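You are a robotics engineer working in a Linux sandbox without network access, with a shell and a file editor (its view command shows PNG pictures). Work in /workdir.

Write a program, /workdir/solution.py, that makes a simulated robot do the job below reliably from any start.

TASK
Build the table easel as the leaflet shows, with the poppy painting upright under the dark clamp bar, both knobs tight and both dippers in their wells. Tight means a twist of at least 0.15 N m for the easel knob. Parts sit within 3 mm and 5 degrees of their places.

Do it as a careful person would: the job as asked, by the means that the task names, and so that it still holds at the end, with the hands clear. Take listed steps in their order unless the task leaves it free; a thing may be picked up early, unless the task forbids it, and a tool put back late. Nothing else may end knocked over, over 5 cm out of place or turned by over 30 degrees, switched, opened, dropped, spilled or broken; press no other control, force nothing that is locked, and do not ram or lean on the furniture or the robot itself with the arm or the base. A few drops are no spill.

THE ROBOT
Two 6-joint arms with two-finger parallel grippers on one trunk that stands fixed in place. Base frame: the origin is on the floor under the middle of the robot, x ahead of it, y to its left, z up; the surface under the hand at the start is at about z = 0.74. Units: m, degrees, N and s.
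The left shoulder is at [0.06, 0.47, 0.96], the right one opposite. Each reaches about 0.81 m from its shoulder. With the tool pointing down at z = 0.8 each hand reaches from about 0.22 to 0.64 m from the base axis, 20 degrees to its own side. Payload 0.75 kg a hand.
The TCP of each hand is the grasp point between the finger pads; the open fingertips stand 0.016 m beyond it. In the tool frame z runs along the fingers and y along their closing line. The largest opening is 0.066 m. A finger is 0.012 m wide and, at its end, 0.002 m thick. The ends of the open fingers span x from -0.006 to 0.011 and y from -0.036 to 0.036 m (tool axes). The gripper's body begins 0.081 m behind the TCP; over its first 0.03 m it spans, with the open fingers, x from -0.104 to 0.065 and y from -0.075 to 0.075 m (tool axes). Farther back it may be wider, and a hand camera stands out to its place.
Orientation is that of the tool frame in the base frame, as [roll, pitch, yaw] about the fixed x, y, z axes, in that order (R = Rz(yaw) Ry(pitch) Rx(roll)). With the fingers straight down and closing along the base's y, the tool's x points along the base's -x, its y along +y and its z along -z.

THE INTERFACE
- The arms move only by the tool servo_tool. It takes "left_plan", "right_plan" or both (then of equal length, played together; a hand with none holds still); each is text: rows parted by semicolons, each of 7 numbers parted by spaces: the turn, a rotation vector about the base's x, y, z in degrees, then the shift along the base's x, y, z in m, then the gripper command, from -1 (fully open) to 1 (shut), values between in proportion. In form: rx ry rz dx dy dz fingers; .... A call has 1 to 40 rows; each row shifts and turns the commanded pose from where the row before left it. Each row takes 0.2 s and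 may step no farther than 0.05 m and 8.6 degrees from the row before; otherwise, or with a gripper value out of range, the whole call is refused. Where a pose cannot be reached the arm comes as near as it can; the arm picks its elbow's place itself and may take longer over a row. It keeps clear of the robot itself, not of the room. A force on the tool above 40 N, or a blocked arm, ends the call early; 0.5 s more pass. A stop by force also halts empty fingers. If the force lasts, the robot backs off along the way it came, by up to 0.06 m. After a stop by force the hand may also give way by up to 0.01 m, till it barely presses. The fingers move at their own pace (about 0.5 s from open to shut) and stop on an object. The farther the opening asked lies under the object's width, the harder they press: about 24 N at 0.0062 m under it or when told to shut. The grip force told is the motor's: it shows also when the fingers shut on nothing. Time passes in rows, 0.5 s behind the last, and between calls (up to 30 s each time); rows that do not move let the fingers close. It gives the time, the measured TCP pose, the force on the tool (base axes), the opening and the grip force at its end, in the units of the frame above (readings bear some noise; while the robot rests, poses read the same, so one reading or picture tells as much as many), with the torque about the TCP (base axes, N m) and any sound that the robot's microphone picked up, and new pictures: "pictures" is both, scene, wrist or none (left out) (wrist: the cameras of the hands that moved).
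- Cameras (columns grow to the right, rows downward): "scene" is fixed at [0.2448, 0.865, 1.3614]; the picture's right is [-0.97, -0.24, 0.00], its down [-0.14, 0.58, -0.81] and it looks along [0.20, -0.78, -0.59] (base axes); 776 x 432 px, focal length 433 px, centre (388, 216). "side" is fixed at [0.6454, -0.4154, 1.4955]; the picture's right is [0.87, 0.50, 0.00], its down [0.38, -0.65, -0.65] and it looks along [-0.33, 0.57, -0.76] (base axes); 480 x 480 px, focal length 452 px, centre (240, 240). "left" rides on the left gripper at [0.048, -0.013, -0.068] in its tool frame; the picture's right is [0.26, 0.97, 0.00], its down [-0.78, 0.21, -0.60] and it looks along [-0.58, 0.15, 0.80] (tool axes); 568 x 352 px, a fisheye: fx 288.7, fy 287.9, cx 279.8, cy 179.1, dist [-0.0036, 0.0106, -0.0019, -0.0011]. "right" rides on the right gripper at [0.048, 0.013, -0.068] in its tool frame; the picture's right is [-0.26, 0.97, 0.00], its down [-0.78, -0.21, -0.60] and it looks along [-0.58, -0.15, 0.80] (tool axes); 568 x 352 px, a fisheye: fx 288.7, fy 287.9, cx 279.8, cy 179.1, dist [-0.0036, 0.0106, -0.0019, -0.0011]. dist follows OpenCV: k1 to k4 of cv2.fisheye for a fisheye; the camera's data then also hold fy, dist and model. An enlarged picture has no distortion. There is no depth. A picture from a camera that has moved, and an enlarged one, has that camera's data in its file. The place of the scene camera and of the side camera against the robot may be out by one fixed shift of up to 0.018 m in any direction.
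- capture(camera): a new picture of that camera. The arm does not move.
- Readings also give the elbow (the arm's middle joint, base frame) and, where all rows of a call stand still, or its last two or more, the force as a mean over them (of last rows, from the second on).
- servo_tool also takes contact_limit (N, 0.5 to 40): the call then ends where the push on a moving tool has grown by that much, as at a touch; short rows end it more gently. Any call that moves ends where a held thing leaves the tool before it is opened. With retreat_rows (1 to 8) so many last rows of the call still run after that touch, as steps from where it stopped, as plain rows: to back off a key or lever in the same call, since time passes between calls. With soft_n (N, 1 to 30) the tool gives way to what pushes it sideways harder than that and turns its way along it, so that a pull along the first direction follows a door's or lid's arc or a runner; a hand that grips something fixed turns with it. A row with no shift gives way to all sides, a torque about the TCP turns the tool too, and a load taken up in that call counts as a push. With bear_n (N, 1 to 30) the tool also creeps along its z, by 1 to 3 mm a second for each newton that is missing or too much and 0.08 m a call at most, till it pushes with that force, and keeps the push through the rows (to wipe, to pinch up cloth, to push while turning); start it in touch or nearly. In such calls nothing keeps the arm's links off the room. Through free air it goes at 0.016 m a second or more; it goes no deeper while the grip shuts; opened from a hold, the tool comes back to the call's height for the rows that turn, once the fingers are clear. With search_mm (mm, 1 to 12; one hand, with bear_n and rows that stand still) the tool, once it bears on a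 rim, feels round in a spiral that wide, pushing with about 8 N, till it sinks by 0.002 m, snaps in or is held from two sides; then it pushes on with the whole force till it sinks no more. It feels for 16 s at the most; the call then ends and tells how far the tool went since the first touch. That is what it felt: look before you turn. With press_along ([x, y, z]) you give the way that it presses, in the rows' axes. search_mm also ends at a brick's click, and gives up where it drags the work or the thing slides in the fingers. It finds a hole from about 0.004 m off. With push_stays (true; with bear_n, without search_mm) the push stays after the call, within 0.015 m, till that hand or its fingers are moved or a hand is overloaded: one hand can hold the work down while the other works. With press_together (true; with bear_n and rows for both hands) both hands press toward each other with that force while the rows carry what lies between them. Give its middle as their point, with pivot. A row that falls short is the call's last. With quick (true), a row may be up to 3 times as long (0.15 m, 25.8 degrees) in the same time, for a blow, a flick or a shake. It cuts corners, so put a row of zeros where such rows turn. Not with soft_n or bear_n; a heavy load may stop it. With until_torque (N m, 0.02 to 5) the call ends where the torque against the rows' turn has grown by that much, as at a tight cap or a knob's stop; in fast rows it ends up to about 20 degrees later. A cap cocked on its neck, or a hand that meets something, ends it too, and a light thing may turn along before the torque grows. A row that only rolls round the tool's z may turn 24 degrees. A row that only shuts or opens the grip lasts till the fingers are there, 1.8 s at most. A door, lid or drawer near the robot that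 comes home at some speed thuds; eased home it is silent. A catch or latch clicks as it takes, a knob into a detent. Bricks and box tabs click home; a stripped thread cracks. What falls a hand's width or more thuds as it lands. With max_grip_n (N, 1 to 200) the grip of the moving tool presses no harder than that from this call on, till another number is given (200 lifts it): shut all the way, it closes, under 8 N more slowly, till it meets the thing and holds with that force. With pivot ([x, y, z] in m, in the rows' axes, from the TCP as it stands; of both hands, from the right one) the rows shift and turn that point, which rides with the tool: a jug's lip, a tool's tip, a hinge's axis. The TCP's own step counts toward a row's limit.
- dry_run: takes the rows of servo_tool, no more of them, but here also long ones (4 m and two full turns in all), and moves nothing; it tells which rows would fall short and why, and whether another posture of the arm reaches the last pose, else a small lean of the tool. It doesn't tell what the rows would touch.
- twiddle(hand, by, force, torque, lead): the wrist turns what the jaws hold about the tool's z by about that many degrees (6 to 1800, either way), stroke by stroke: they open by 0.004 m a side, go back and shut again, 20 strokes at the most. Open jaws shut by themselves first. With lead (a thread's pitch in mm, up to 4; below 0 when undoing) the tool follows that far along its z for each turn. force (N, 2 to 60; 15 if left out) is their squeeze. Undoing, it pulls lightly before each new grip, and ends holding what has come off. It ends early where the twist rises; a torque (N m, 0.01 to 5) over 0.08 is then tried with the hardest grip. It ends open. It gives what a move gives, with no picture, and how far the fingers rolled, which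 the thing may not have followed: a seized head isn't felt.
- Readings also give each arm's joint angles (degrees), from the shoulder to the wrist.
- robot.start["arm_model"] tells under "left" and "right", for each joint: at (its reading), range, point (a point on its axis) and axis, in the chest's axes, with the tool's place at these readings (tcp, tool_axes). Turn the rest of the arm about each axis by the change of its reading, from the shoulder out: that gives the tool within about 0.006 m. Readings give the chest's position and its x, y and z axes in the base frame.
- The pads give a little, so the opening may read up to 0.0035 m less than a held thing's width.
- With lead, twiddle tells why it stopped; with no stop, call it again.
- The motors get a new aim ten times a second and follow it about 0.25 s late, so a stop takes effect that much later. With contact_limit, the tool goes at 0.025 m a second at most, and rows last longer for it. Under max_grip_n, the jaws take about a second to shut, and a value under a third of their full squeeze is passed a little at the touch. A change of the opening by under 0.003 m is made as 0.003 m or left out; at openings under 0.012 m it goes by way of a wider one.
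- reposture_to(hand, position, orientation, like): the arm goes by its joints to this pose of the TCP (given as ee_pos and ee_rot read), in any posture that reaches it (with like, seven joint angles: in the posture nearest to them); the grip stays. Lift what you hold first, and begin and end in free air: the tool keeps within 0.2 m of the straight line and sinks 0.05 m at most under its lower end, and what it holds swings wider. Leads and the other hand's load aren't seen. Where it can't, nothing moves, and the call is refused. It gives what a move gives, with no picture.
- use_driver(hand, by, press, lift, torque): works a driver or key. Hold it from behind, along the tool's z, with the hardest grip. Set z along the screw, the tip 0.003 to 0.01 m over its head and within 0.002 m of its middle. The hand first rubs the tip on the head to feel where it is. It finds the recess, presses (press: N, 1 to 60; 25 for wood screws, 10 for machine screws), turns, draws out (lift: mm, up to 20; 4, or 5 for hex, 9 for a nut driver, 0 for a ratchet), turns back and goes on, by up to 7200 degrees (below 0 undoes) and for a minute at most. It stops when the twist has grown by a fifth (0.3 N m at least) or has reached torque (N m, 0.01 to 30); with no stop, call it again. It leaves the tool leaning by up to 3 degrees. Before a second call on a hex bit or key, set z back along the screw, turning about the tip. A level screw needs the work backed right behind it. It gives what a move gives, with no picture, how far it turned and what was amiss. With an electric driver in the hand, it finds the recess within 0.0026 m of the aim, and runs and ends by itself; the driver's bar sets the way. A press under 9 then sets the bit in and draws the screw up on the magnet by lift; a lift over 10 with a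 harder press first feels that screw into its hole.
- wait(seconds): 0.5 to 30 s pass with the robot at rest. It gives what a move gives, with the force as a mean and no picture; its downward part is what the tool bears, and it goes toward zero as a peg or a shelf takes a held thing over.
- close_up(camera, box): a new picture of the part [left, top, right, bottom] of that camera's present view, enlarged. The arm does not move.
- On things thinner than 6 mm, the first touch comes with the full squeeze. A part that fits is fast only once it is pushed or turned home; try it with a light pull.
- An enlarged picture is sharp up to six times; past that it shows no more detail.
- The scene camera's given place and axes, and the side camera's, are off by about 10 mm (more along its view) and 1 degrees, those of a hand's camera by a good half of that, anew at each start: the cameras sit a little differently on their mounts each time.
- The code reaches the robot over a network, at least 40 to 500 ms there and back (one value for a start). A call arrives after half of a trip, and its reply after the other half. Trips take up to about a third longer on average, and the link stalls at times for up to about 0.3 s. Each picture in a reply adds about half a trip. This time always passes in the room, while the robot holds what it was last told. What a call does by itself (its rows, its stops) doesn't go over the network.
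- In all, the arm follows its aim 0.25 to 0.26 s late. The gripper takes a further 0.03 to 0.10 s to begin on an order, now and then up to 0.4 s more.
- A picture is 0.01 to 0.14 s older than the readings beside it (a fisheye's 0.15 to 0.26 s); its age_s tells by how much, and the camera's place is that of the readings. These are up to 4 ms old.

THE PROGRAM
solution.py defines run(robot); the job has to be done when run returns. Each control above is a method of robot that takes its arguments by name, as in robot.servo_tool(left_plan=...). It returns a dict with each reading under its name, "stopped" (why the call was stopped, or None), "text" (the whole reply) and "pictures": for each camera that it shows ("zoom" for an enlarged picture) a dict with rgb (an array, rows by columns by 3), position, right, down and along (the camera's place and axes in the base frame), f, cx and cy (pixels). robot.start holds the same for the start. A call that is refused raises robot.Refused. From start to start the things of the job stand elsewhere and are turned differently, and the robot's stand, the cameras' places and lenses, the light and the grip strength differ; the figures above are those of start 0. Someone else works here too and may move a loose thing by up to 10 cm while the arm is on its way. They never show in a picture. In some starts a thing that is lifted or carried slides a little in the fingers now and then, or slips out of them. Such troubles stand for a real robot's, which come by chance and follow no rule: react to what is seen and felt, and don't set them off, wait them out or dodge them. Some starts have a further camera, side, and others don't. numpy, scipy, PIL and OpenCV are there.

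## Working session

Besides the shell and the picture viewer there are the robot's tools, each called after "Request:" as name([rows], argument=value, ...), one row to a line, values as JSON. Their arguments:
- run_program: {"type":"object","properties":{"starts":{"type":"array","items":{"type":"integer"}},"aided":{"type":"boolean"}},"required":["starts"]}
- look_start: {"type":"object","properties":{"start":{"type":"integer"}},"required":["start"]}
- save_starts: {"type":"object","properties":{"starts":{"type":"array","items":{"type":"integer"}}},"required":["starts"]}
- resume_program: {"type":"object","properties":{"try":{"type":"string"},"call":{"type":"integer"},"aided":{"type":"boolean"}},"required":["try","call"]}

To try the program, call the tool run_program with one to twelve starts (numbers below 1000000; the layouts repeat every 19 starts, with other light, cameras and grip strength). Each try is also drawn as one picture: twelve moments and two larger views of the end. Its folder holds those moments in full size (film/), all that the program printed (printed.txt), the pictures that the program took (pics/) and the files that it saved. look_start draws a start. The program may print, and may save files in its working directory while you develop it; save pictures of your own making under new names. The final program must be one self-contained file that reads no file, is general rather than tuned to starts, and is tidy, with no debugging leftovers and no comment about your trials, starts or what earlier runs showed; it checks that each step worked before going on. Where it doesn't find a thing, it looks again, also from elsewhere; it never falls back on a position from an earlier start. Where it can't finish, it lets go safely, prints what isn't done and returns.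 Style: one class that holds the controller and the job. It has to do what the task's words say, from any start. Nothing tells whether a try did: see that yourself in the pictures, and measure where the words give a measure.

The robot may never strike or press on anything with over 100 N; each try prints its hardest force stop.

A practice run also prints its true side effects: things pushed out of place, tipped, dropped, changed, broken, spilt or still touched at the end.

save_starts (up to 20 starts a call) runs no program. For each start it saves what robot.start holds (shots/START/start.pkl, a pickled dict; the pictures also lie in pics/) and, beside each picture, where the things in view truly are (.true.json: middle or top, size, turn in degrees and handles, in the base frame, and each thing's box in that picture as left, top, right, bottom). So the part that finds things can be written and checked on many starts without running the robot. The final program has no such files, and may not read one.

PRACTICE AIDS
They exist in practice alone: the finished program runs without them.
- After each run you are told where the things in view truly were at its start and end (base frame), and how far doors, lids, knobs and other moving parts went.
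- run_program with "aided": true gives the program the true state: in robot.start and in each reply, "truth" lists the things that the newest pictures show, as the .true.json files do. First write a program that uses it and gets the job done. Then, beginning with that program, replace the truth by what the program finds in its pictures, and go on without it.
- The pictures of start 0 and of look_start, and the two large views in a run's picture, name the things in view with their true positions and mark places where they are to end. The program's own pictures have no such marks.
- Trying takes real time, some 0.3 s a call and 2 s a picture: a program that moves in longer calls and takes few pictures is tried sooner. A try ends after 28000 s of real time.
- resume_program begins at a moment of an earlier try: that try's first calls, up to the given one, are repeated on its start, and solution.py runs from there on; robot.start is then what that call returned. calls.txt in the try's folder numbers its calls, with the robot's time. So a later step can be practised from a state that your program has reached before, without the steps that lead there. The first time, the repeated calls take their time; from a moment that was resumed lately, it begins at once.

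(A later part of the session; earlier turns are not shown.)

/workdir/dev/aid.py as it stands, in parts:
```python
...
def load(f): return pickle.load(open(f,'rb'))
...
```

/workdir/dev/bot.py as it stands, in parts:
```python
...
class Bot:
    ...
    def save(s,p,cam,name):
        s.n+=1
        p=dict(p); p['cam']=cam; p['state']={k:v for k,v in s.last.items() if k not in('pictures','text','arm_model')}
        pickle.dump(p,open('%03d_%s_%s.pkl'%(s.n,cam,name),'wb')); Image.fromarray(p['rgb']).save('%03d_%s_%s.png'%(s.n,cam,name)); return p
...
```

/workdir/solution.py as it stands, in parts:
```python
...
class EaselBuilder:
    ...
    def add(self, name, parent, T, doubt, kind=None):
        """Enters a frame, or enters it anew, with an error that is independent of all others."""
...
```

Request:
run_program(starts=[187,188,189,190,191,192,193,194,195,196,197,198])

```text
start 187: the program ran to its end; ended at 2233 s after 1384 calls; force stops 0; side effects: none; picture: runs/064_start187/film.png
truly, at the start (base frame, m): easel base middle [0.593, -0.058, 0.773], turned -91.0 degrees; easel post middle [0.556, 0.304, 0.773], turned -90.0 degrees; water dipper middle [0.438, -0.225, 0.769], turned -46.0 degrees; easel post middle [0.557, 0.254, 0.773], turned -90.0 degrees; water dipper middle [0.451, -0.361, 0.769], turned -85.0 degrees; easel ledge middle [0.52, -0.31, 0.776], turned -85.0 degrees; poppy painting middle [0.696, -0.295, 0.824], turned -85.0 degrees; easel clamp bar middle [0.598, -0.303, 0.771], turned -85.0 degrees; easel head rail middle [0.557, 0.194, 0.772], turned 0.0 degrees; easel knob middle [0.524, 0.149, 0.758], turned 75.0 degrees; easel knob middle [0.667, 0.127, 0.758], turned -90.0 degrees; easel parts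 board middle [0.557, 0.214, 0.752], turned -90.0 degrees; easel parts board middle [0.562, -0.306, 0.759], turned -85.0 degrees
truly, at the end (base frame, m): easel base middle [0.455, -0.02, 0.773], turned 1.0 degrees; easel post middle [0.53, 0.011, 0.896], turned -89.0 degrees; water dipper middle [0.491, -0.094, 0.769], turned -128.0 degrees; easel post middle [0.38, 0.01, 0.896], turned -180.0 degrees; water dipper middle [0.421, -0.094, 0.769], turned -81.0 degrees; easel ledge middle [0.456, -0.012, 0.815], turned 0.0 degrees; poppy painting middle [0.455, -0.002, 0.893], turned 1.0 degrees; easel clamp bar middle [0.455, 0.02, 0.971], turned 1.0 degrees; easel head rail middle [0.454, 0.033, 1.011], turned 0.0 degrees; easel knob middle [0.53, 0.036, 1.026], turned -11.0 degrees; easel knob middle [0.38, 0.034, 1.026], turned -65.0 degrees
Setback: the clamp bar is not where it was seen
The easel is built.

start 188: the program ran to its end; ended at 2164 s after 1238 calls; force stops 0; side effects: none; picture: runs/064_start188/film.png
truly, at the start (base frame, m): easel base middle [0.492, 0.001, 0.773], turned 74.0 degrees; easel post middle [0.505, 0.345, 0.773], turned -90.0 degrees; water dipper middle [0.408, -0.17, 0.769], turned -8.0 degrees; easel post middle [0.505, 0.295, 0.773], turned -90.0 degrees; water dipper middle [0.415, -0.291, 0.769], turned 20.0 degrees; easel ledge middle [0.477, -0.276, 0.776], turned -88.0 degrees; poppy painting middle [0.654, -0.27, 0.824], turned -88.0 degrees; easel clamp bar middle [0.562, -0.268, 0.771], turned -71.0 degrees; easel head rail middle [0.505, 0.235, 0.772], turned 0.0 degrees; easel knob middle [0.501, 0.193, 0.758], turned 163.0 degrees; easel knob middle [0.615, 0.167, 0.758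], turned -90.0 degrees; easel parts board middle [0.519, -0.275, 0.759], turned -88.0 degrees; easel parts board middle [0.505, 0.255, 0.752], turned -90.0 degrees
truly, at the end (base frame, m): easel base middle [0.444, -0.019, 0.773], turned 75.0 degrees; easel post middle [0.434, 0.061, 0.896], turned -105.0 degrees; water dipper middle [0.508, -0.072, 0.769], turned -1.0 degrees; easel post middle [0.396, -0.083, 0.896], turned 165.0 degrees; water dipper middle [0.526, -0.004, 0.769], turned -8.0 degrees; easel ledge middle [0.437, -0.017, 0.815], turned 75.0 degrees; poppy painting middle [0.427, -0.014, 0.893], turned 75.0 degrees; easel clamp bar middle [0.406, -0.009, 0.971], turned 75.0 degrees; easel head rail middle [0.393, -0.005, 1.01], turned -105.0 degrees; easel knob middle [0.373, -0.077, 1.026], turned -169.0 degrees; easel knob middle [0.411, 0.067, 1.026], turned -58.0 degrees
Setback: the post 2 caught on its way down
Setback: the painting did not sit right
Setback: the dipper 1 caught on its way down
The easel is built.

start 189: the program ran to its end; ended at 2331 s after 1050 calls; force stops 0; side effects: none; picture: runs/064_start189/film.png
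truly, at the start (base frame, m): easel base middle [0.421, 0.155, 0.773], turned -100.0 degrees; easel post middle [0.389, 0.534, 0.773], turned -82.0 degrees; water dipper middle [0.285, -0.01, 0.769], turned -177.0 degrees; easel post middle [0.396, 0.484, 0.773], turned -82.0 degrees; water dipper middle [0.286, -0.09, 0.769], turned -48.0 degrees; easel ledge middle [0.361, -0.102, 0.776], turned -94.0 degrees; poppy painting middle [0.538, -0.115, 0.824], turned -94.0 degrees; easel clamp bar middle [0.439, -0.108, 0.771], turned -94.0 degrees; easel head rail middle [0.404, 0.425, 0.772], turned 8.0 degrees; easel knob middle [0.479, 0.355, 0.758], turned -86.0 degrees; easel knob middle [0.523, 0.373, 0.758], turned -82.0 degrees; easel parts board middle [0.403, -0.105, 0.759], turned -94.0 degrees; easel parts board middle [0.401, 0.445, 0.752], turned -82.0 degrees; red painting shirt middle [0.562, -0.387, 0.762], its own corners (two of the hem, then the upper outer ends) [[0.542, -0.429, 0.741], [0.576, -0.394, 0.762], [0.496, -0.471, 0.743], [0.637, -0.419, 0.741]], the middle of its top edge [0.484, -0.287, 0.744], 24% lying open
truly, at the end (base frame, m): easel base middle [0.302, 0.192, 0.773], turned -90.0 degrees; easel post middle [0.332, 0.117, 0.896], turned -180.0 degrees; water dipper middle [0.229, 0.227, 0.769], turned 67.0 degrees; easel post middle [0.332, 0.267, 0.896], turned -180.0 degrees; water dipper middle [0.229, 0.157, 0.769], turned -139.0 degrees; easel ledge middle [0.31, 0.192, 0.815], turned -90.0 degrees; poppy painting middle [0.32, 0.192, 0.893], turned -90.0 degrees; easel clamp bar middle [0.342, 0.192, 0.971], turned -90.0 degrees; easel head rail middle [0.355, 0.194, 1.011], turned 90.0 degrees; easel knob middle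 [0.357, 0.267, 1.026], turned -38.0 degrees; easel knob middle [0.357, 0.117, 1.026], turned -103.0 degrees; easel parts board middle [0.401, 0.445, 0.752], turned -82.0 degrees
Setback: the dipper 1 caught on its way down
The easel is built.

start 190: the program ran to its end; ended at 2186 s after 1214 calls; force stops 0; side effects: none; picture: runs/064_start190/film.png
truly, at the start (base frame, m): easel base middle [0.443, 0.13, 0.773], turned -85.0 degrees; easel post middle [0.405, 0.495, 0.773], turned -90.0 degrees; water dipper middle [0.284, -0.076, 0.769], turned -92.0 degrees; easel post middle [0.405, 0.445, 0.773], turned -90.0 degrees; water dipper middle [0.281, -0.166, 0.769], turned -92.0 degrees; easel ledge middle [0.356, -0.123, 0.776], turned -92.0 degrees; poppy painting middle [0.533, -0.128, 0.824], turned -92.0 degrees; easel clamp bar middle [0.475, -0.118, 0.764], turned -82.0 degrees; easel head rail middle [0.405, 0.385, 0.772], turned 0.0 degrees; easel knob middle [0.456, 0.314, 0.758], turned -57.0 degrees; easel knob middle [0.517, 0.289, 0.758], turned 86.0 degrees; easel parts board middle [0.398, -0.125, 0.759], turned -92.0 degrees; easel parts board middle [0.405, 0.405, 0.752], turned -90.0 degrees
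truly, at the end (base frame, m): easel base middle [0.357, 0.149, 0.773], turned -74.0 degrees; easel post middle [0.365, 0.229, 0.896], turned -74.0 degrees; water dipper middle [0.276, 0.161, 0.769], turned 66.0 degrees; easel post middle [0.407, 0.086, 0.896], turned -164.0 degrees; water dipper middle [0.296, 0.095, 0.769], turned 172.0 degrees; easel ledge middle [0.365, 0.151, 0.815], turned -74.0 degrees; poppy painting middle [0.373, 0.155, 0.893], turned -73.0 degrees; easel clamp bar middle [0.395, 0.16, 0.971], turned -74.0 degrees; easel head rail middle [0.408, 0.164, 1.011], turned -74.0 degrees; easel knob middle [0.389, 0.235, 1.026], turned -49.0 degrees; easel knob middle [0.43, 0.093, 1.026], turned 127.0 degrees; easel parts board middle [0.405, 0.405, 0.752], turned -90.0 degrees
Setback: the base is not where it was seen
Setback: the painting caught on its way down
The easel is built.

start 191: the program ran to its end; ended at 2541 s after 1395 calls; force stops 0; side effects: none; picture: runs/064_start191/film.png
truly, at the start (base frame, m): easel base middle [0.513, 0.148, 0.773], turned -82.0 degrees; easel post middle [0.49, 0.511, 0.773], turned -82.0 degrees; water dipper middle [0.385, -0.093, 0.769], turned -84.0 degrees; easel post middle [0.497, 0.462, 0.773], turned -82.0 degrees; water dipper middle [0.394, -0.183, 0.769], turned -84.0 degrees; easel ledge middle [0.462, -0.131, 0.776], turned -84.0 degrees; poppy painting middle [0.638, -0.114, 0.824], turned -84.0 degrees; easel clamp bar middle [0.54, -0.123, 0.771], turned -84.0 degrees; easel head rail middle [0.505, 0.402, 0.772], turned 8.0 degrees; easel knob middle [0.545, 0.343, 0.758], turned -166.0 degrees; easel knob middle [0.623, 0.35, 0.758], turned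 -82.0 degrees; easel parts board middle [0.503, 0.422, 0.752], turned -82.0 degrees; easel parts board middle [0.504, -0.127, 0.759], turned -84.0 degrees
truly, at the end (base frame, m): easel base middle [0.437, 0.137, 0.773], turned 15.0 degrees; easel post middle [0.501, 0.186, 0.896], turned -165.0 degrees; water dipper middle [0.489, 0.075, 0.769], turned -33.0 degrees; easel post middle [0.357, 0.147, 0.896], turned -75.0 degrees; water dipper middle [0.423, 0.057, 0.769], turned 34.0 degrees; easel ledge middle [0.435, 0.146, 0.815], turned 15.0 degrees; poppy painting middle [0.431, 0.155, 0.893], turned 15.0 degrees; easel clamp bar middle [0.426, 0.176, 0.971], turned 15.0 degrees; easel head rail middle [0.423, 0.188, 1.011], turned 15.0 degrees; easel knob middle [0.495, 0.21, 1.026], turned -91.0 degrees; easel knob middle [0.351, 0.171, 1.026], turned 159.0 degrees
Setback: the dipper 2 is not where it was seen
The easel is built.

start 192: the program ran to its end; ended at 2555 s after 1351 calls; force stops 0; side effects: none; picture: runs/064_start192/film.png
truly, at the start (base frame, m): easel base middle [0.548, 0.116, 0.773], turned -94.0 degrees; easel post middle [0.549, 0.481, 0.773], turned -85.0 degrees; water dipper middle [0.426, -0.039, 0.769], turned 160.0 degrees; easel post middle [0.554, 0.431, 0.773], turned -85.0 degrees; water dipper middle [0.437, -0.159, 0.769], turned 147.0 degrees; easel ledge middle [0.511, -0.135, 0.776], turned -89.0 degrees; poppy painting middle [0.688, -0.132, 0.824], turned -89.0 degrees; easel clamp bar middle [0.623, -0.168, 0.768], turned 81.0 degrees; easel head rail middle [0.559, 0.372, 0.772], turned 5.0 degrees; easel knob middle [0.558, 0.321, 0.758], turned 116.0 degrees; easel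 knob middle [0.674, 0.313, 0.758], turned -85.0 degrees; easel parts board middle [0.557, 0.391, 0.752], turned -85.0 degrees; easel parts board middle [0.553, -0.134, 0.759], turned -89.0 degrees
truly, at the end (base frame, m): easel base middle [0.45, 0.14, 0.773], turned 0.0 degrees; easel post middle [0.525, 0.171, 0.896], turned -179.0 degrees; water dipper middle [0.487, 0.067, 0.769], turned 150.0 degrees; easel post middle [0.375, 0.17, 0.896], turned -180.0 degrees; water dipper middle [0.416, 0.067, 0.769], turned 73.0 degrees; easel ledge middle [0.451, 0.148, 0.815], turned 1.0 degrees; poppy painting middle [0.45, 0.158, 0.893], turned 0.0 degrees; easel clamp bar middle [0.45, 0.18, 0.971], turned 0.0 degrees; easel head rail middle [0.45, 0.193, 1.01], turned 0.0 degrees; easel knob middle [0.524, 0.196, 1.026], turned -153.0 degrees; easel knob middle [0.375, 0.195, 1.026], turned -51.0 degrees
Setback: the dipper 1 is not where it was seen
Setback: the dipper 2 caught on its way down
Setback: the dipper 1 is not where it was seen
The easel is built.

start 193: the program ran to its end; ended at 2595 s after 1379 calls; force stops 0; side effects: none; picture: runs/064_start193/film.png
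truly, at the start (base frame, m): easel base middle [0.57, 0.044, 0.773], turned 93.0 degrees; easel post middle [0.518, 0.404, 0.773], turned -93.0 degrees; water dipper middle [0.38, -0.173, 0.769], turned -87.0 degrees; easel post middle [0.515, 0.354, 0.773], turned -93.0 degrees; water dipper middle [0.377, -0.064, 0.76], turned 44.0 degrees; easel ledge middle [0.455, -0.215, 0.776], turned -87.0 degrees; poppy painting middle [0.632, -0.207, 0.824], turned -87.0 degrees; easel clamp bar middle [0.533, -0.211, 0.771], turned -87.0 degrees; easel head rail middle [0.511, 0.294, 0.772], turned -3.0 degrees; easel knob middle [0.471, 0.178, 0.754], turned 22.0 degrees; easel knob middle [0.617, 0.22, 0.758], turned -93.0 degrees; easel parts board middle [0.512, 0.314, 0.752], turned -93.0 degrees; easel parts board middle [0.497, -0.213, 0.759], turned -87.0 degrees
truly, at the end (base frame, m): easel base middle [0.438, 0.049, 0.773], turned 29.0 degrees; easel post middle [0.489, 0.112, 0.896], turned -61.0 degrees; water dipper middle [0.443, -0.033, 0.769], turned 71.0 degrees; easel post middle [0.358, 0.039, 0.896], turned -61.0 degrees; water dipper middle [0.505, 0.002, 0.769], turned 4.0 degrees; easel ledge middle [0.435, 0.056, 0.815], turned 29.0 degrees; poppy painting middle [0.431, 0.064, 0.893], turned 29.0 degrees; easel clamp bar middle [0.419, 0.084, 0.971], turned 29.0 degrees; easel head rail middle [0.413, 0.095, 1.011], turned 29.0 degrees; easel knob middle [0.346, 0.06, 1.026], turned -146.0 degrees; easel knob middle [0.478, 0.133, 1.026], turned -64.0 degrees
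The easel is built.

start 194: the program ran to its end; ended at 2212 s after 1105 calls; force stops 0; side effects: none; picture: runs/064_start194/film.png
truly, at the start (base frame, m): easel base middle [0.476, 0.006, 0.773], turned -95.0 degrees; easel post middle [0.455, 0.345, 0.773], turned -90.0 degrees; water dipper middle [0.545, -0.3, 0.769], turned -83.0 degrees; easel post middle [0.455, 0.295, 0.773], turned -90.0 degrees; water dipper middle [0.342, -0.277, 0.769], turned -99.0 degrees; easel ledge middle [0.412, -0.271, 0.776], turned -97.0 degrees; poppy painting middle [0.587, -0.291, 0.824], turned -97.0 degrees; easel clamp bar middle [0.489, -0.28, 0.771], turned -97.0 degrees; easel head rail middle [0.455, 0.235, 0.772], turned 0.0 degrees; easel knob middle [0.388, 0.141, 0.758], turned 106.0 degrees; easel knob middle [0.565, 0.167, 0.758], turned -90.0 degrees; easel parts board middle [0.453, -0.276, 0.759], turned -97.0 degrees; easel parts board middle [0.455, 0.255, 0.752], turned -90.0 degrees
truly, at the end (base frame, m): easel base middle [0.36, -0.032, 0.773], turned 91.0 degrees; easel post middle [0.328, 0.042, 0.896], turned -179.0 degrees; water dipper middle [0.433, 0.005, 0.769], turned 48.0 degrees; easel post middle [0.33, -0.107, 0.896], turned -179.0 degrees; water dipper middle [0.434, -0.066, 0.769], turned 57.0 degrees; easel ledge middle [0.352, -0.032, 0.815], turned 91.0 degrees; poppy painting middle [0.341, -0.03, 0.893], turned 91.0 degrees; easel clamp bar middle [0.32, -0.032, 0.971], turned 91.0 degrees; easel head rail middle [0.307, -0.032, 1.01], turned -89.0 degrees; easel knob middle [0.304, 0.042, 1.026], turned -18.0 degrees; easel knob middle [0.306, -0.107, 1.026], turned -160.0 degrees
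Setback: the dipper 2 caught on its way down
The easel is built.

start 195: the program ran to its end; ended at 2349 s after 1185 calls; force stops 0; side effects: none; picture: runs/064_start195/film.png
truly, at the start (base frame, m): easel base middle [0.57, 0.032, 0.773], turned -92.0 degrees; easel post middle [0.505, 0.395, 0.773], turned -90.0 degrees; water dipper middle [0.382, -0.166, 0.769], turned 64.0 degrees; easel post middle [0.505, 0.345, 0.773], turned -90.0 degrees; water dipper middle [0.396, -0.263, 0.769], turned -86.0 degrees; easel ledge middle [0.466, -0.213, 0.776], turned -86.0 degrees; poppy painting middle [0.643, -0.202, 0.824], turned -86.0 degrees; easel clamp bar middle [0.587, -0.195, 0.765], turned -98.0 degrees; easel head rail middle [0.505, 0.285, 0.772], turned 0.0 degrees; easel knob middle [0.387, 0.157, 0.749], turned -68.0 degrees; easel knob middle [0.615, 0.217, 0.758], turned -90.0 degrees; easel parts board middle [0.508, -0.21, 0.759], turned -86.0 degrees
truly, at the end (base frame, m): easel base middle [0.453, 0.071, 0.773], turned 0.0 degrees; easel post middle [0.378, 0.101, 0.896], turned 180.0 degrees; water dipper middle [0.418, -0.004, 0.769], turned -147.0 degrees; easel post middle [0.528, 0.101, 0.896], turned 180.0 degrees; water dipper middle [0.488, -0.004, 0.769], turned 137.0 degrees; easel ledge middle [0.453, 0.079, 0.815], turned 0.0 degrees; poppy painting middle [0.453, 0.089, 0.893], turned 0.0 degrees; easel clamp bar middle [0.453, 0.11, 0.971], turned 0.0 degrees; easel head rail middle [0.452, 0.123, 1.011], turned 0.0 degrees; easel knob middle [0.527, 0.125, 1.026], turned 30.0 degrees; easel knob middle [0.378, 0.125, 1.026], turned -35.0 degrees
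Setback: the dipper 2 is not where it was seen
The easel is built.

start 196: the program ran to its end; ended at 1822 s after 1119 calls; force stops 0; side effects: none; picture: runs/064_start196/film.png
truly, at the start (base frame, m): easel base middle [0.53, 0.017, 0.773], turned -100.0 degrees; easel post middle [0.507, 0.356, 0.773], turned -88.0 degrees; water dipper middle [0.393, -0.149, 0.769], turned 20.0 degrees; easel post middle [0.508, 0.306, 0.773], turned -88.0 degrees; water dipper middle [0.377, -0.281, 0.769], turned -96.0 degrees; easel ledge middle [0.454, -0.243, 0.776], turned -96.0 degrees; poppy painting middle [0.63, -0.261, 0.824], turned -96.0 degrees; easel clamp bar middle [0.555, -0.278, 0.769], turned 87.0 degrees; easel head rail middle [0.51, 0.246, 0.772], turned 2.0 degrees; easel knob middle [0.538, 0.188, 0.758], turned -154.0 degrees; easel knob middle [0.622, 0.181, 0.758], turned -88.0 degrees; easel parts board middle [0.496, -0.247, 0.759], turned -96.0 degrees; easel parts board middle [0.51, 0.266, 0.752], turned -88.0 degrees
truly, at the end (base frame, m): easel base middle [0.438, 0.019, 0.773], turned 1.0 degrees; easel post middle [0.512, 0.051, 0.896], turned -89.0 degrees; water dipper middle [0.404, -0.056, 0.769], turned -3.0 degrees; easel post middle [0.363, 0.048, 0.896], turned -179.0 degrees; water dipper middle [0.475, -0.054, 0.769], turned -112.0 degrees; easel ledge middle [0.438, 0.027, 0.815], turned 1.0 degrees; poppy painting middle [0.437, 0.038, 0.893], turned 1.0 degrees; easel clamp bar middle [0.438, 0.059, 0.971], turned 1.0 degrees; easel head rail middle [0.437, 0.072, 1.011], turned 1.0 degrees; easel knob middle [0.363, 0.072, 1.026], turned 88.0 degrees; easel knob middle [0.512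, 0.075, 1.026], turned -100.0 degrees
The easel is built.

start 197: the program ran to its end; ended at 1894 s after 1028 calls; force stops 0; side effects: none; picture: runs/064_start197/film.png
truly, at the start (base frame, m): easel base middle [0.482, 0.009, 0.773], turned 99.0 degrees; easel post middle [0.455, 0.345, 0.773], turned -90.0 degrees; water dipper middle [0.341, -0.151, 0.769], turned 15.0 degrees; easel post middle [0.455, 0.295, 0.773], turned -90.0 degrees; water dipper middle [0.326, -0.337, 0.769], turned 88.0 degrees; easel ledge middle [0.413, -0.255, 0.776], turned -90.0 degrees; poppy painting middle [0.59, -0.255, 0.824], turned -90.0 degrees; easel clamp bar middle [0.491, -0.255, 0.771], turned -90.0 degrees; easel head rail middle [0.455, 0.235, 0.772], turned 0.0 degrees; easel knob middle [0.335, 0.124, 0.754], turned 93.0 degrees; easel knob middle [0.565, 0.167, 0.758], turned -90.0 degrees; easel parts board middle [0.455, -0.255, 0.759], turned -90.0 degrees; easel parts board middle [0.455, 0.255, 0.752], turned -90.0 degrees; red painting shirt middle [0.612, -0.537, 0.762], its own corners (two of the hem, then the upper outer ends) [[0.592, -0.579, 0.741], [0.626, -0.544, 0.762], [0.545, -0.621, 0.743], [0.686, -0.569, 0.741]], the middle of its top edge [0.534, -0.437, 0.744], 24% lying open; easel leaflet middle [0.731, -0.018, 0.873], turned -90.0 degrees
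truly, at the end (base frame, m): easel base middle [0.374, -0.021, 0.773], turned 90.0 degrees; easel post middle [0.344, 0.054, 0.896], turned 180.0 degrees; water dipper middle [0.448, -0.055, 0.769], turned 25.0 degrees; easel post middle [0.343, -0.095, 0.896], turned 179.0 degrees; water dipper middle [0.448, 0.014, 0.769], turned 43.0 degrees; easel ledge middle [0.366, -0.02, 0.815], turned 90.0 degrees; poppy painting middle [0.356, -0.018, 0.893], turned 90.0 degrees; easel clamp bar middle [0.334, -0.021, 0.971], turned 90.0 degrees; easel head rail middle [0.321, -0.02, 1.01], turned -90.0 degrees; easel knob middle [0.32, 0.054, 1.026], turned -137.0 degrees; easel knob middle [0.319, -0.095, 1.026], turned -88.0 degrees
Setback: the base is not where it was seen
The easel is built.

start 198: the program ran to its end; ended at 1955 s after 1033 calls; force stops 0; side effects: none; picture: runs/064_start198/film.png
truly, at the start (base frame, m): easel base middle [0.473, 0.043, 0.773], turned -89.0 degrees; easel post middle [0.415, 0.436, 0.773], turned -91.0 degrees; water dipper middle [0.291, -0.11, 0.769], turned 129.0 degrees; easel post middle [0.414, 0.386, 0.773], turned -91.0 degrees; water dipper middle [0.304, -0.203, 0.769], turned 99.0 degrees; easel ledge middle [0.369, -0.214, 0.776], turned -89.0 degrees; poppy painting middle [0.546, -0.212, 0.824], turned -89.0 degrees; easel clamp bar middle [0.447, -0.213, 0.771], turned -89.0 degrees; easel head rail middle [0.413, 0.326, 0.772], turned -1.0 degrees; easel knob middle [0.428, 0.174, 0.749], turned 68.0 degrees; easel knob middle [0.522, 0.256, 0.758], turned -91.0 degrees; easel parts board middle [0.411, -0.214, 0.759], turned -89.0 degrees; easel parts board middle [0.413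, 0.346, 0.752], turned -91.0 degrees; easel leaflet middle [0.715, 0.002, 0.873], turned -96.0 degrees
truly, at the end (base frame, m): easel base middle [0.36, 0.053, 0.773], turned 45.0 degrees; easel post middle [0.391, 0.127, 0.896], turned 135.0 degrees; water dipper middle [0.388, -0.024, 0.769], turned 2.0 degrees; easel post middle [0.286, 0.021, 0.896], turned 135.0 degrees; water dipper middle [0.438, 0.026, 0.769], turned -6.0 degrees; easel ledge middle [0.354, 0.058, 0.815], turned 45.0 degrees; poppy painting middle [0.347, 0.065, 0.893], turned 45.0 degrees; easel clamp bar middle [0.331, 0.081, 0.971], turned 45.0 degrees; easel head rail middle [0.324, 0.091, 1.011], turned 45.0 degrees; easel knob middle [0.374, 0.145, 1.026], turned -2.0 degrees; easel knob middle [0.268, 0.038, 1.026], turned 172.0 degrees
The easel is built.
```

```bash
cd /workdir; cat > /tmp/v2.py <<'E'
import numpy as np
R={187:"base .455 -.02 1|post .53 .011 .896|dip .491 -.094 .769|post .38 .01 .896|dip .421 -.094 .769|ledge .456 -.012 .815|paint .455 -.002 .893|clamp .455 .02 .971|head .454 .033 1.011|knob .53 .036 1.026|knob .38 .034 1.026",
188:"base .444 -.019 75|post .434 .061 .896|dip .508 -.072 .769|post .396 -.083 .896|dip .526 -.004 .769|ledge .437 -.017 .815|paint .427 -.014 .893|clamp .406 -.009 .971|head .393 -.005 1.01|knob .373 -.077 1.026|knob .411 .067 1.026",
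189:"base .302 .192 -90|post .332 .117 .896|dip .229 .227 .769|post .332 .267 .896|dip .229 .157 .769|ledge .31 .192 .815|paint .32 .192 .893|clamp .342 .192 .971|head .355 .194 1.011|knob .357 .267 1.026|knob .357 .117 1.026",
190:"base .357 .149 -74|post .365 .229 .896|dip .276 .161 .769|post .407 .086 .896|dip .296 .095 .769|ledge .365 .151 .815|paint .373 .155 .893|clamp .395 .16 .971|head .408 .164 1.011|knob .389 .235 1.026|knob .43 .093 1.026",
191:"base .437 .137 15|post .501 .186 .896|dip .489 .075 .769|post .357 .147 .896|dip .423 .057 .769|ledge .435 .146 .815|paint .431 .155 .893|clamp .426 .176 .971|head .423 .188 1.011|knob .495 .21 1.026|knob .351 .171 1.026",
192:"base .45 .14 0|post .525 .171 .896|dip .487 .067 .769|post .375 .17 .896|dip .416 .067 .769|ledge .451 .148 .815|paint .45 .158 .893|clamp .45 .18 .971|head .45 .193 1.01|knob .524 .196 1.026|knob .375 .195 1.026",
193:"base .438 .049 29|post .489 .112 .896|dip .443 -.033 .769|post .358 .039 .896|dip .505 .002 .769|ledge .435 .056 .815|paint .431 .064 .893|clamp .419 .084 .971|head .413 .095 1.011|knob .346 .06 1.026|knob .478 .133 1.026",
194:"base .36 -.032 91|post .328 .042 .896|dip .433 .005 .769|post .33 -.107 .896|dip .434 -.066 .769|ledge .352 -.032 .815|paint .341 -.03 .893|clamp .32 -.032 .971|head .307 -.032 1.01|knob .304 .042 1.026|knob .306 -.107 1.026",
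195:"base .453 .071 0|post .378 .101 .896|dip .418 -.004 .769|post .528 .101 .896|dip .488 -.004 .769|ledge .453 .079 .815|paint .453 .089 .893|clamp .453 .11 .971|head .452 .123 1.011|knob .527 .125 1.026|knob .378 .125 1.026",
196:"base .438 .019 1|post .512 .051 .896|dip .404 -.056 .769|post .363 .048 .896|dip .475 -.054 .769|ledge .438 .027 .815|paint .437 .038 .893|clamp .438 .059 .971|head .437 .072 1.011|knob .363 .072 1.026|knob .512 .075 1.026",
197:"base .374 -.021 90|post .344 .054 .896|dip .448 -.055 .769|post .343 -.095 .896|dip .448 .014 .769|ledge .366 -.02 .815|paint .356 -.018 .893|clamp .334 -.021 .971|head .321 -.02 1.01|knob .32 .054 1.026|knob .319 -.095 1.026",
198:"base .36 .053 45|post .391 .127 .896|dip .388 -.024 .769|post .286 .021 .896|dip .438 .026 .769|ledge .354 .058 .815|paint .347 .065 .893|clamp .331 .081 .971|head .324 .091 1.011|knob .374 .145 1.026|knob .268 .038 1.026"}
N=dict(post=(75,30,896),dip=(35,-74.5,769),ledge=(0,8,815),paint=(0,17.6,893),clamp=(0,40,971),head=(0,52.5,1010.6),knob=(75,54.5,1026.3))
for k,s in R.items():
    P=[p.split() for p in s.split('|')]; b=np.array(P[0][1:],float); a=np.radians(b[2]); out={}; u=np.array([np.cos(a),np.sin(a)])
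    for p in P[1:]:
        v=np.array(p[1:],float)*1000; d=v[:2]-b[:2]*1000
        l=np.array([abs(d@u),d@[-np.sin(a),np.cos(a)],v[2]])
        out[p[0]]=max(out.get(p[0],0),np.linalg.norm(l-N[p[0]]))
    mid=np.mean([np.array(p[1:3],float) for p in P if p[0] in('base','post','dip','ledge','clamp','knob')],0)
    paint=next(np.array(p[1:3],float) for p in P if p[0]=='paint')
    print(k,{n:round(float(e),1) for n,e in out.items()},'paint vs centre line %.1f'%(1000*(paint-mid)@u))
E
python3 /tmp/v2.py; python3 - <<'E'
from PIL import Image, ImageDraw
import glob
ims=[]
for s in range(187,199):
    f=sorted(glob.glob(f'/workdir/runs/064_start{s}/film/*.png'))[-1]; im=Image.open(f).convert('RGB'); W,H=im.size
    im=im.crop((int(W*.25),int(H*.1),int(W*.8),int(H*.85))).resize((480,364),Image.LANCZOS); ImageDraw.Draw(im).text((4,4),str(s),fill='red'); ims.append(im)
M=Image.new('RGB',(1920,1092))
for i,im in enumerate(ims): M.paste(im,(i%4*480,i//4*364))
M.save('/workdir/view/ends.png')
E
```

```text
187 {'post': 1.4, 'dip': 1.1, 'ledge': 1.1, 'paint': 0.5, 'clamp': 0.7, 'head': 0.7, 'knob': 1.3} paint vs centre line -0.2
188 {'post': 0.8, 'dip': 1.1, 'ledge': 0.7, 'paint': 0.4, 'clamp': 0.7, 'head': 0.8, 'knob': 1.1} paint vs centre line 0.3
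189 {'post': 0.0, 'dip': 1.5, 'ledge': 0.0, 'paint': 0.4, 'clamp': 0.0, 'head': 2.1, 'knob': 0.6} paint vs centre line 0.0
190 {'post': 1.0, 'dip': 1.1, 'ledge': 0.4, 'paint': 1.5, 'clamp': 0.5, 'head': 0.9, 'knob': 1.2} paint vs centre line -1.5
191 {'post': 0.9, 'dip': 1.4, 'ledge': 1.3, 'paint': 1.8, 'clamp': 0.7, 'head': 0.6, 'knob': 1.0} paint vs centre line -1.2
192 {'post': 1.0, 'dip': 2.5, 'ledge': 1.0, 'paint': 0.4, 'clamp': 0.0, 'head': 0.8, 'knob': 1.8} paint vs centre line -0.3
193 {'post': 0.4, 'dip': 1.2, 'ledge': 0.9, 'paint': 1.6, 'clamp': 0.4, 'head': 0.6, 'knob': 0.9} paint vs centre line 0.9
194 {'post': 1.4, 'dip': 1.1, 'ledge': 0.1, 'paint': 2.7, 'clamp': 0.7, 'head': 1.2, 'knob': 1.3} paint vs centre line 2.1
195 {'post': 0.0, 'dip': 0.5, 'ledge': 0.0, 'paint': 0.4, 'clamp': 1.0, 'head': 1.2, 'knob': 1.2} paint vs centre line 0.1
196 {'post': 0.8, 'dip': 1.1, 'ledge': 0.1, 'paint': 1.6, 'clamp': 0.7, 'head': 0.7, 'knob': 1.0} paint vs centre line -0.9
197 {'post': 1.4, 'dip': 1.1, 'ledge': 1.0, 'paint': 3.0, 'clamp': 0.0, 'head': 1.3, 'knob': 1.2} paint vs centre line 2.6
198 {'post': 0.9, 'dip': 1.1, 'ledge': 0.7, 'paint': 0.7, 'clamp': 0.8, 'head': 1.5, 'knob': 0.7} paint vs centre line -0.5
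```

View /workdir/view/ends.png

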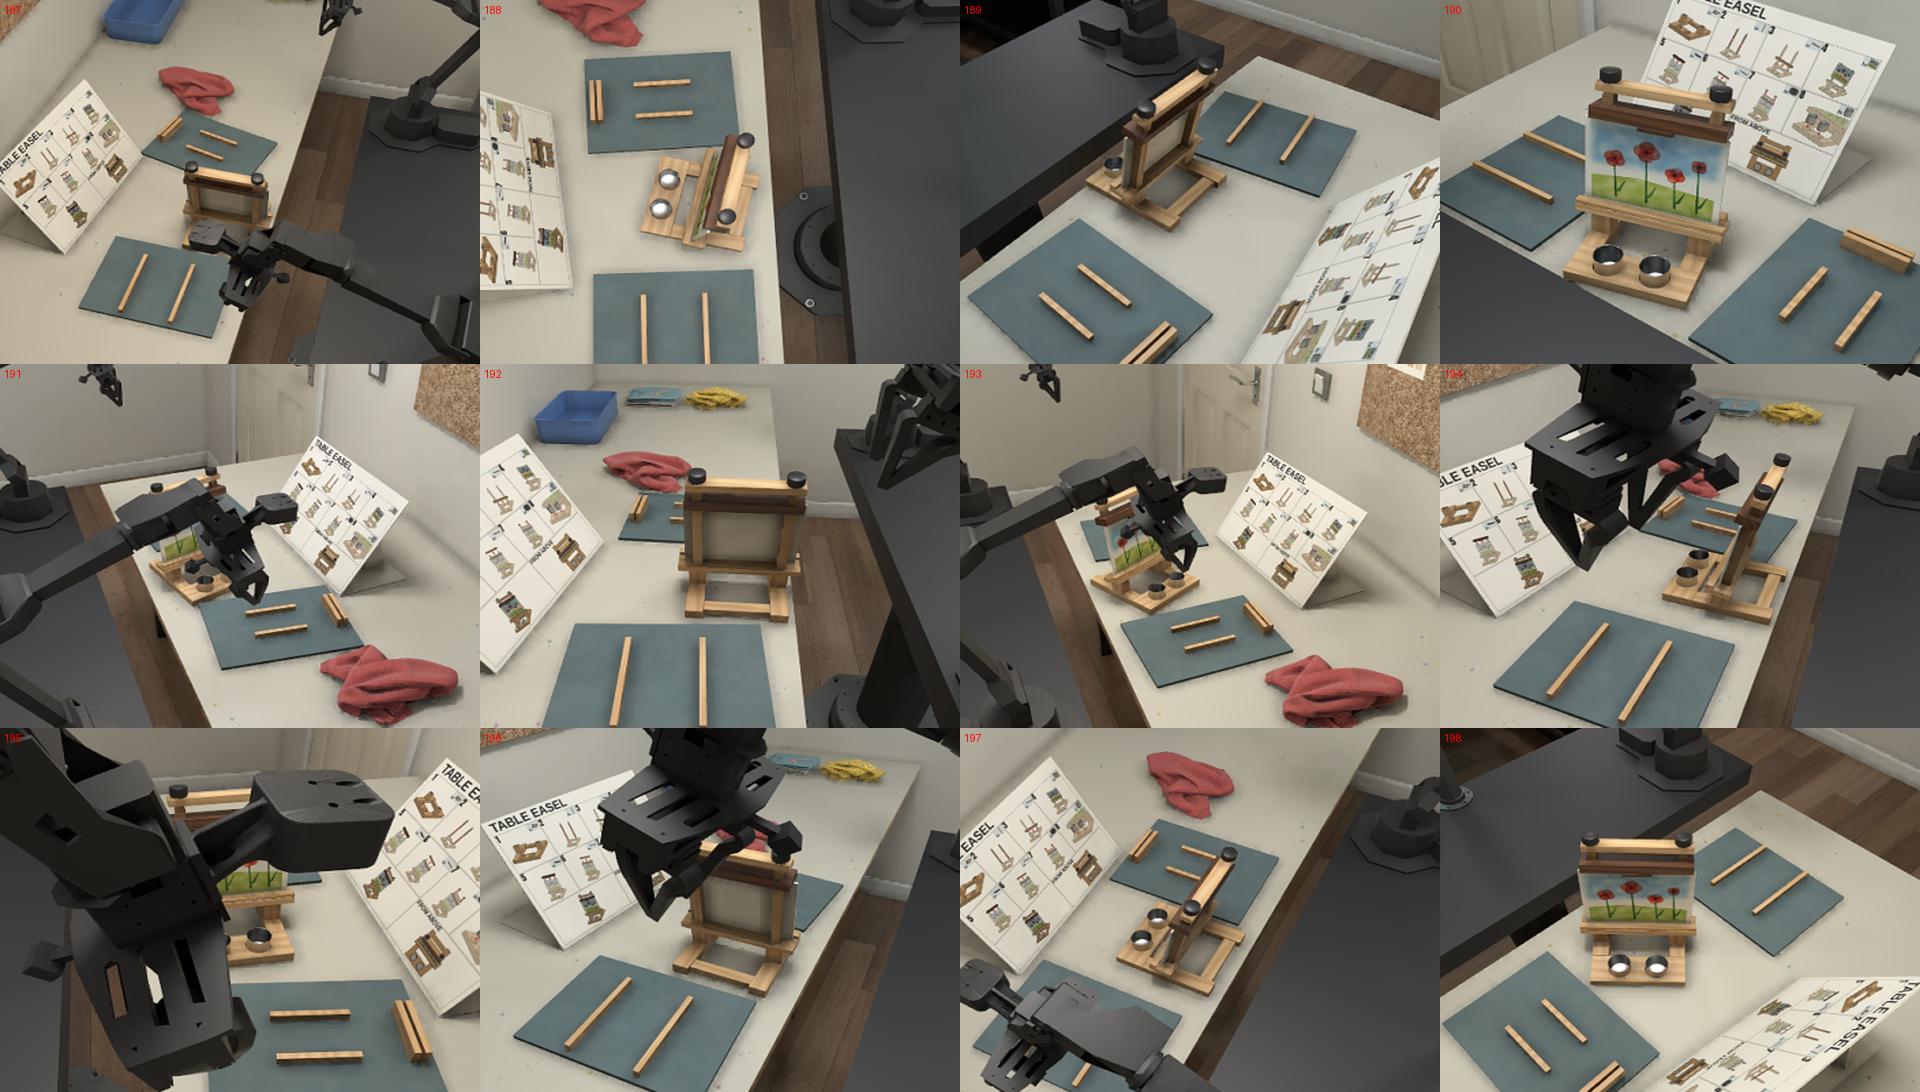

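```bash
cd /workdir; python3 - <<'E'
import glob,json
seen=set()
for f in glob.glob('shots/*/**/*.true.json',recursive=True)[:60]:
    d=json.load(open(f)); d=d if isinstance(d,list) else d.get('things',d)
    for t in d:
        if 'poppy' in t['name']: seen.add(str(t.get('size')))
print(seen)
E
cmp solution.py runs/064_start197/solution.py && echo same; grep -nE "open\(|pickle|imwrite|sys\.|/workdir|truth|TODO|trial|start [0-9]" solution.py; grep -n "print(" solution.py; grep -c "^class " solution.py; python3 -m pyflakes solution.py 2>&1 | head; cat runs/064_start*/printed.txt | sort | uniq -c | sort -rn; awk '/STEP 9/,/STEP 10/' runs/059_start156/log.txt | tail -12 | cut -c1-200; ls runs/059_start156/v05[1-4]*
```

```text
{'[0.2, 0.004, 0.15]'}
same
2285:                print('Setback:', setback)
2300:        print(f'Not done: {undone}, and the steps after it.' if undone else 'The easel is built.')
1
python3.13: No module named pyflakes
     12 The easel is built.
      2 Setback: the dipper 2 is not where it was seen
      2 Setback: the dipper 2 caught on its way down
      2 Setback: the dipper 1 is not where it was seen
      2 Setback: the dipper 1 caught on its way down
      2 Setback: the base is not where it was seen
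      1 Setback: the post 2 caught on its way down
      1 Setback: the painting did not sit right
      1 Setback: the painting caught on its way down
      1 Setback: the clamp bar is not where it was seen
[518]   inspect True [-0.5  0.   0.9] [0.85 0.42 1.32] ['base 0.91', 'ledge 1.00', 'painting 1.00']
[521]   inspect True [ 0.1 -0.1  1.1] [0.48 0.39 0.49] ['base 0.96', 'ledge 0.93', 'post 1 0.75', 'painting 0.98']
[523]   load kept [-0.1 -1.3  0.1 -0.9 -0.2  0.5] blur 3.2 3.2
[528]       came 7 [ 0.1  0.1 -0.1 -0.2  0.7 -1.1]
[529]       slid 8 [ 0.1  0.  -0.1 -0.4  0.4 -0.4] [0.9, 0.9, 1.8]
[530]       slid -1 [-0.1 -0.1 -0.2  0.2 -1.8  1.9] [0.4, -0.1, 11.6]
[536]   load MOVEDmeas [ 0.9 -1.5 -0.  -1.5 -0.1  1. ] blur 3.9 3.2
[536]   lowered [ 0.6 -0.1  0.2  0.  -0.1  0.2] [0.0, 0.2, 11.2]
[543]   inspect True [ 0.9 -0.   0.1] [0.74 0.43 1.16] ['base 0.98', 'ledge 1.00', 'painting 0.96']
[543]   seated True [-0.4 -0.   0.1  0.9 -0.   0.2] | true z post 896 dipp 769 post 896 dipp 769 ledg 815 pain 893 LAT 2.0
== s9 call 543 t=950 cpu=184
[543] STEP 10 fitting the clamp bar
runs/059_start156/v0511_scene.jpg
runs/059_start156/v0513_side.jpg
runs/059_start156/v0515_right.jpg
runs/059_start156/v0518_left.jpg
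runs/059_start156/v0521_left.jpg
runs/059_start156/v0523_right.jpg
runs/059_start156/v0532_right.jpg
runs/059_start156/v0534_scene.jpg
runs/059_start156/v0536_side.jpg
runs/059_start156/v0543_left.jpg
runs/059_start156/v0548_right.jpg
```

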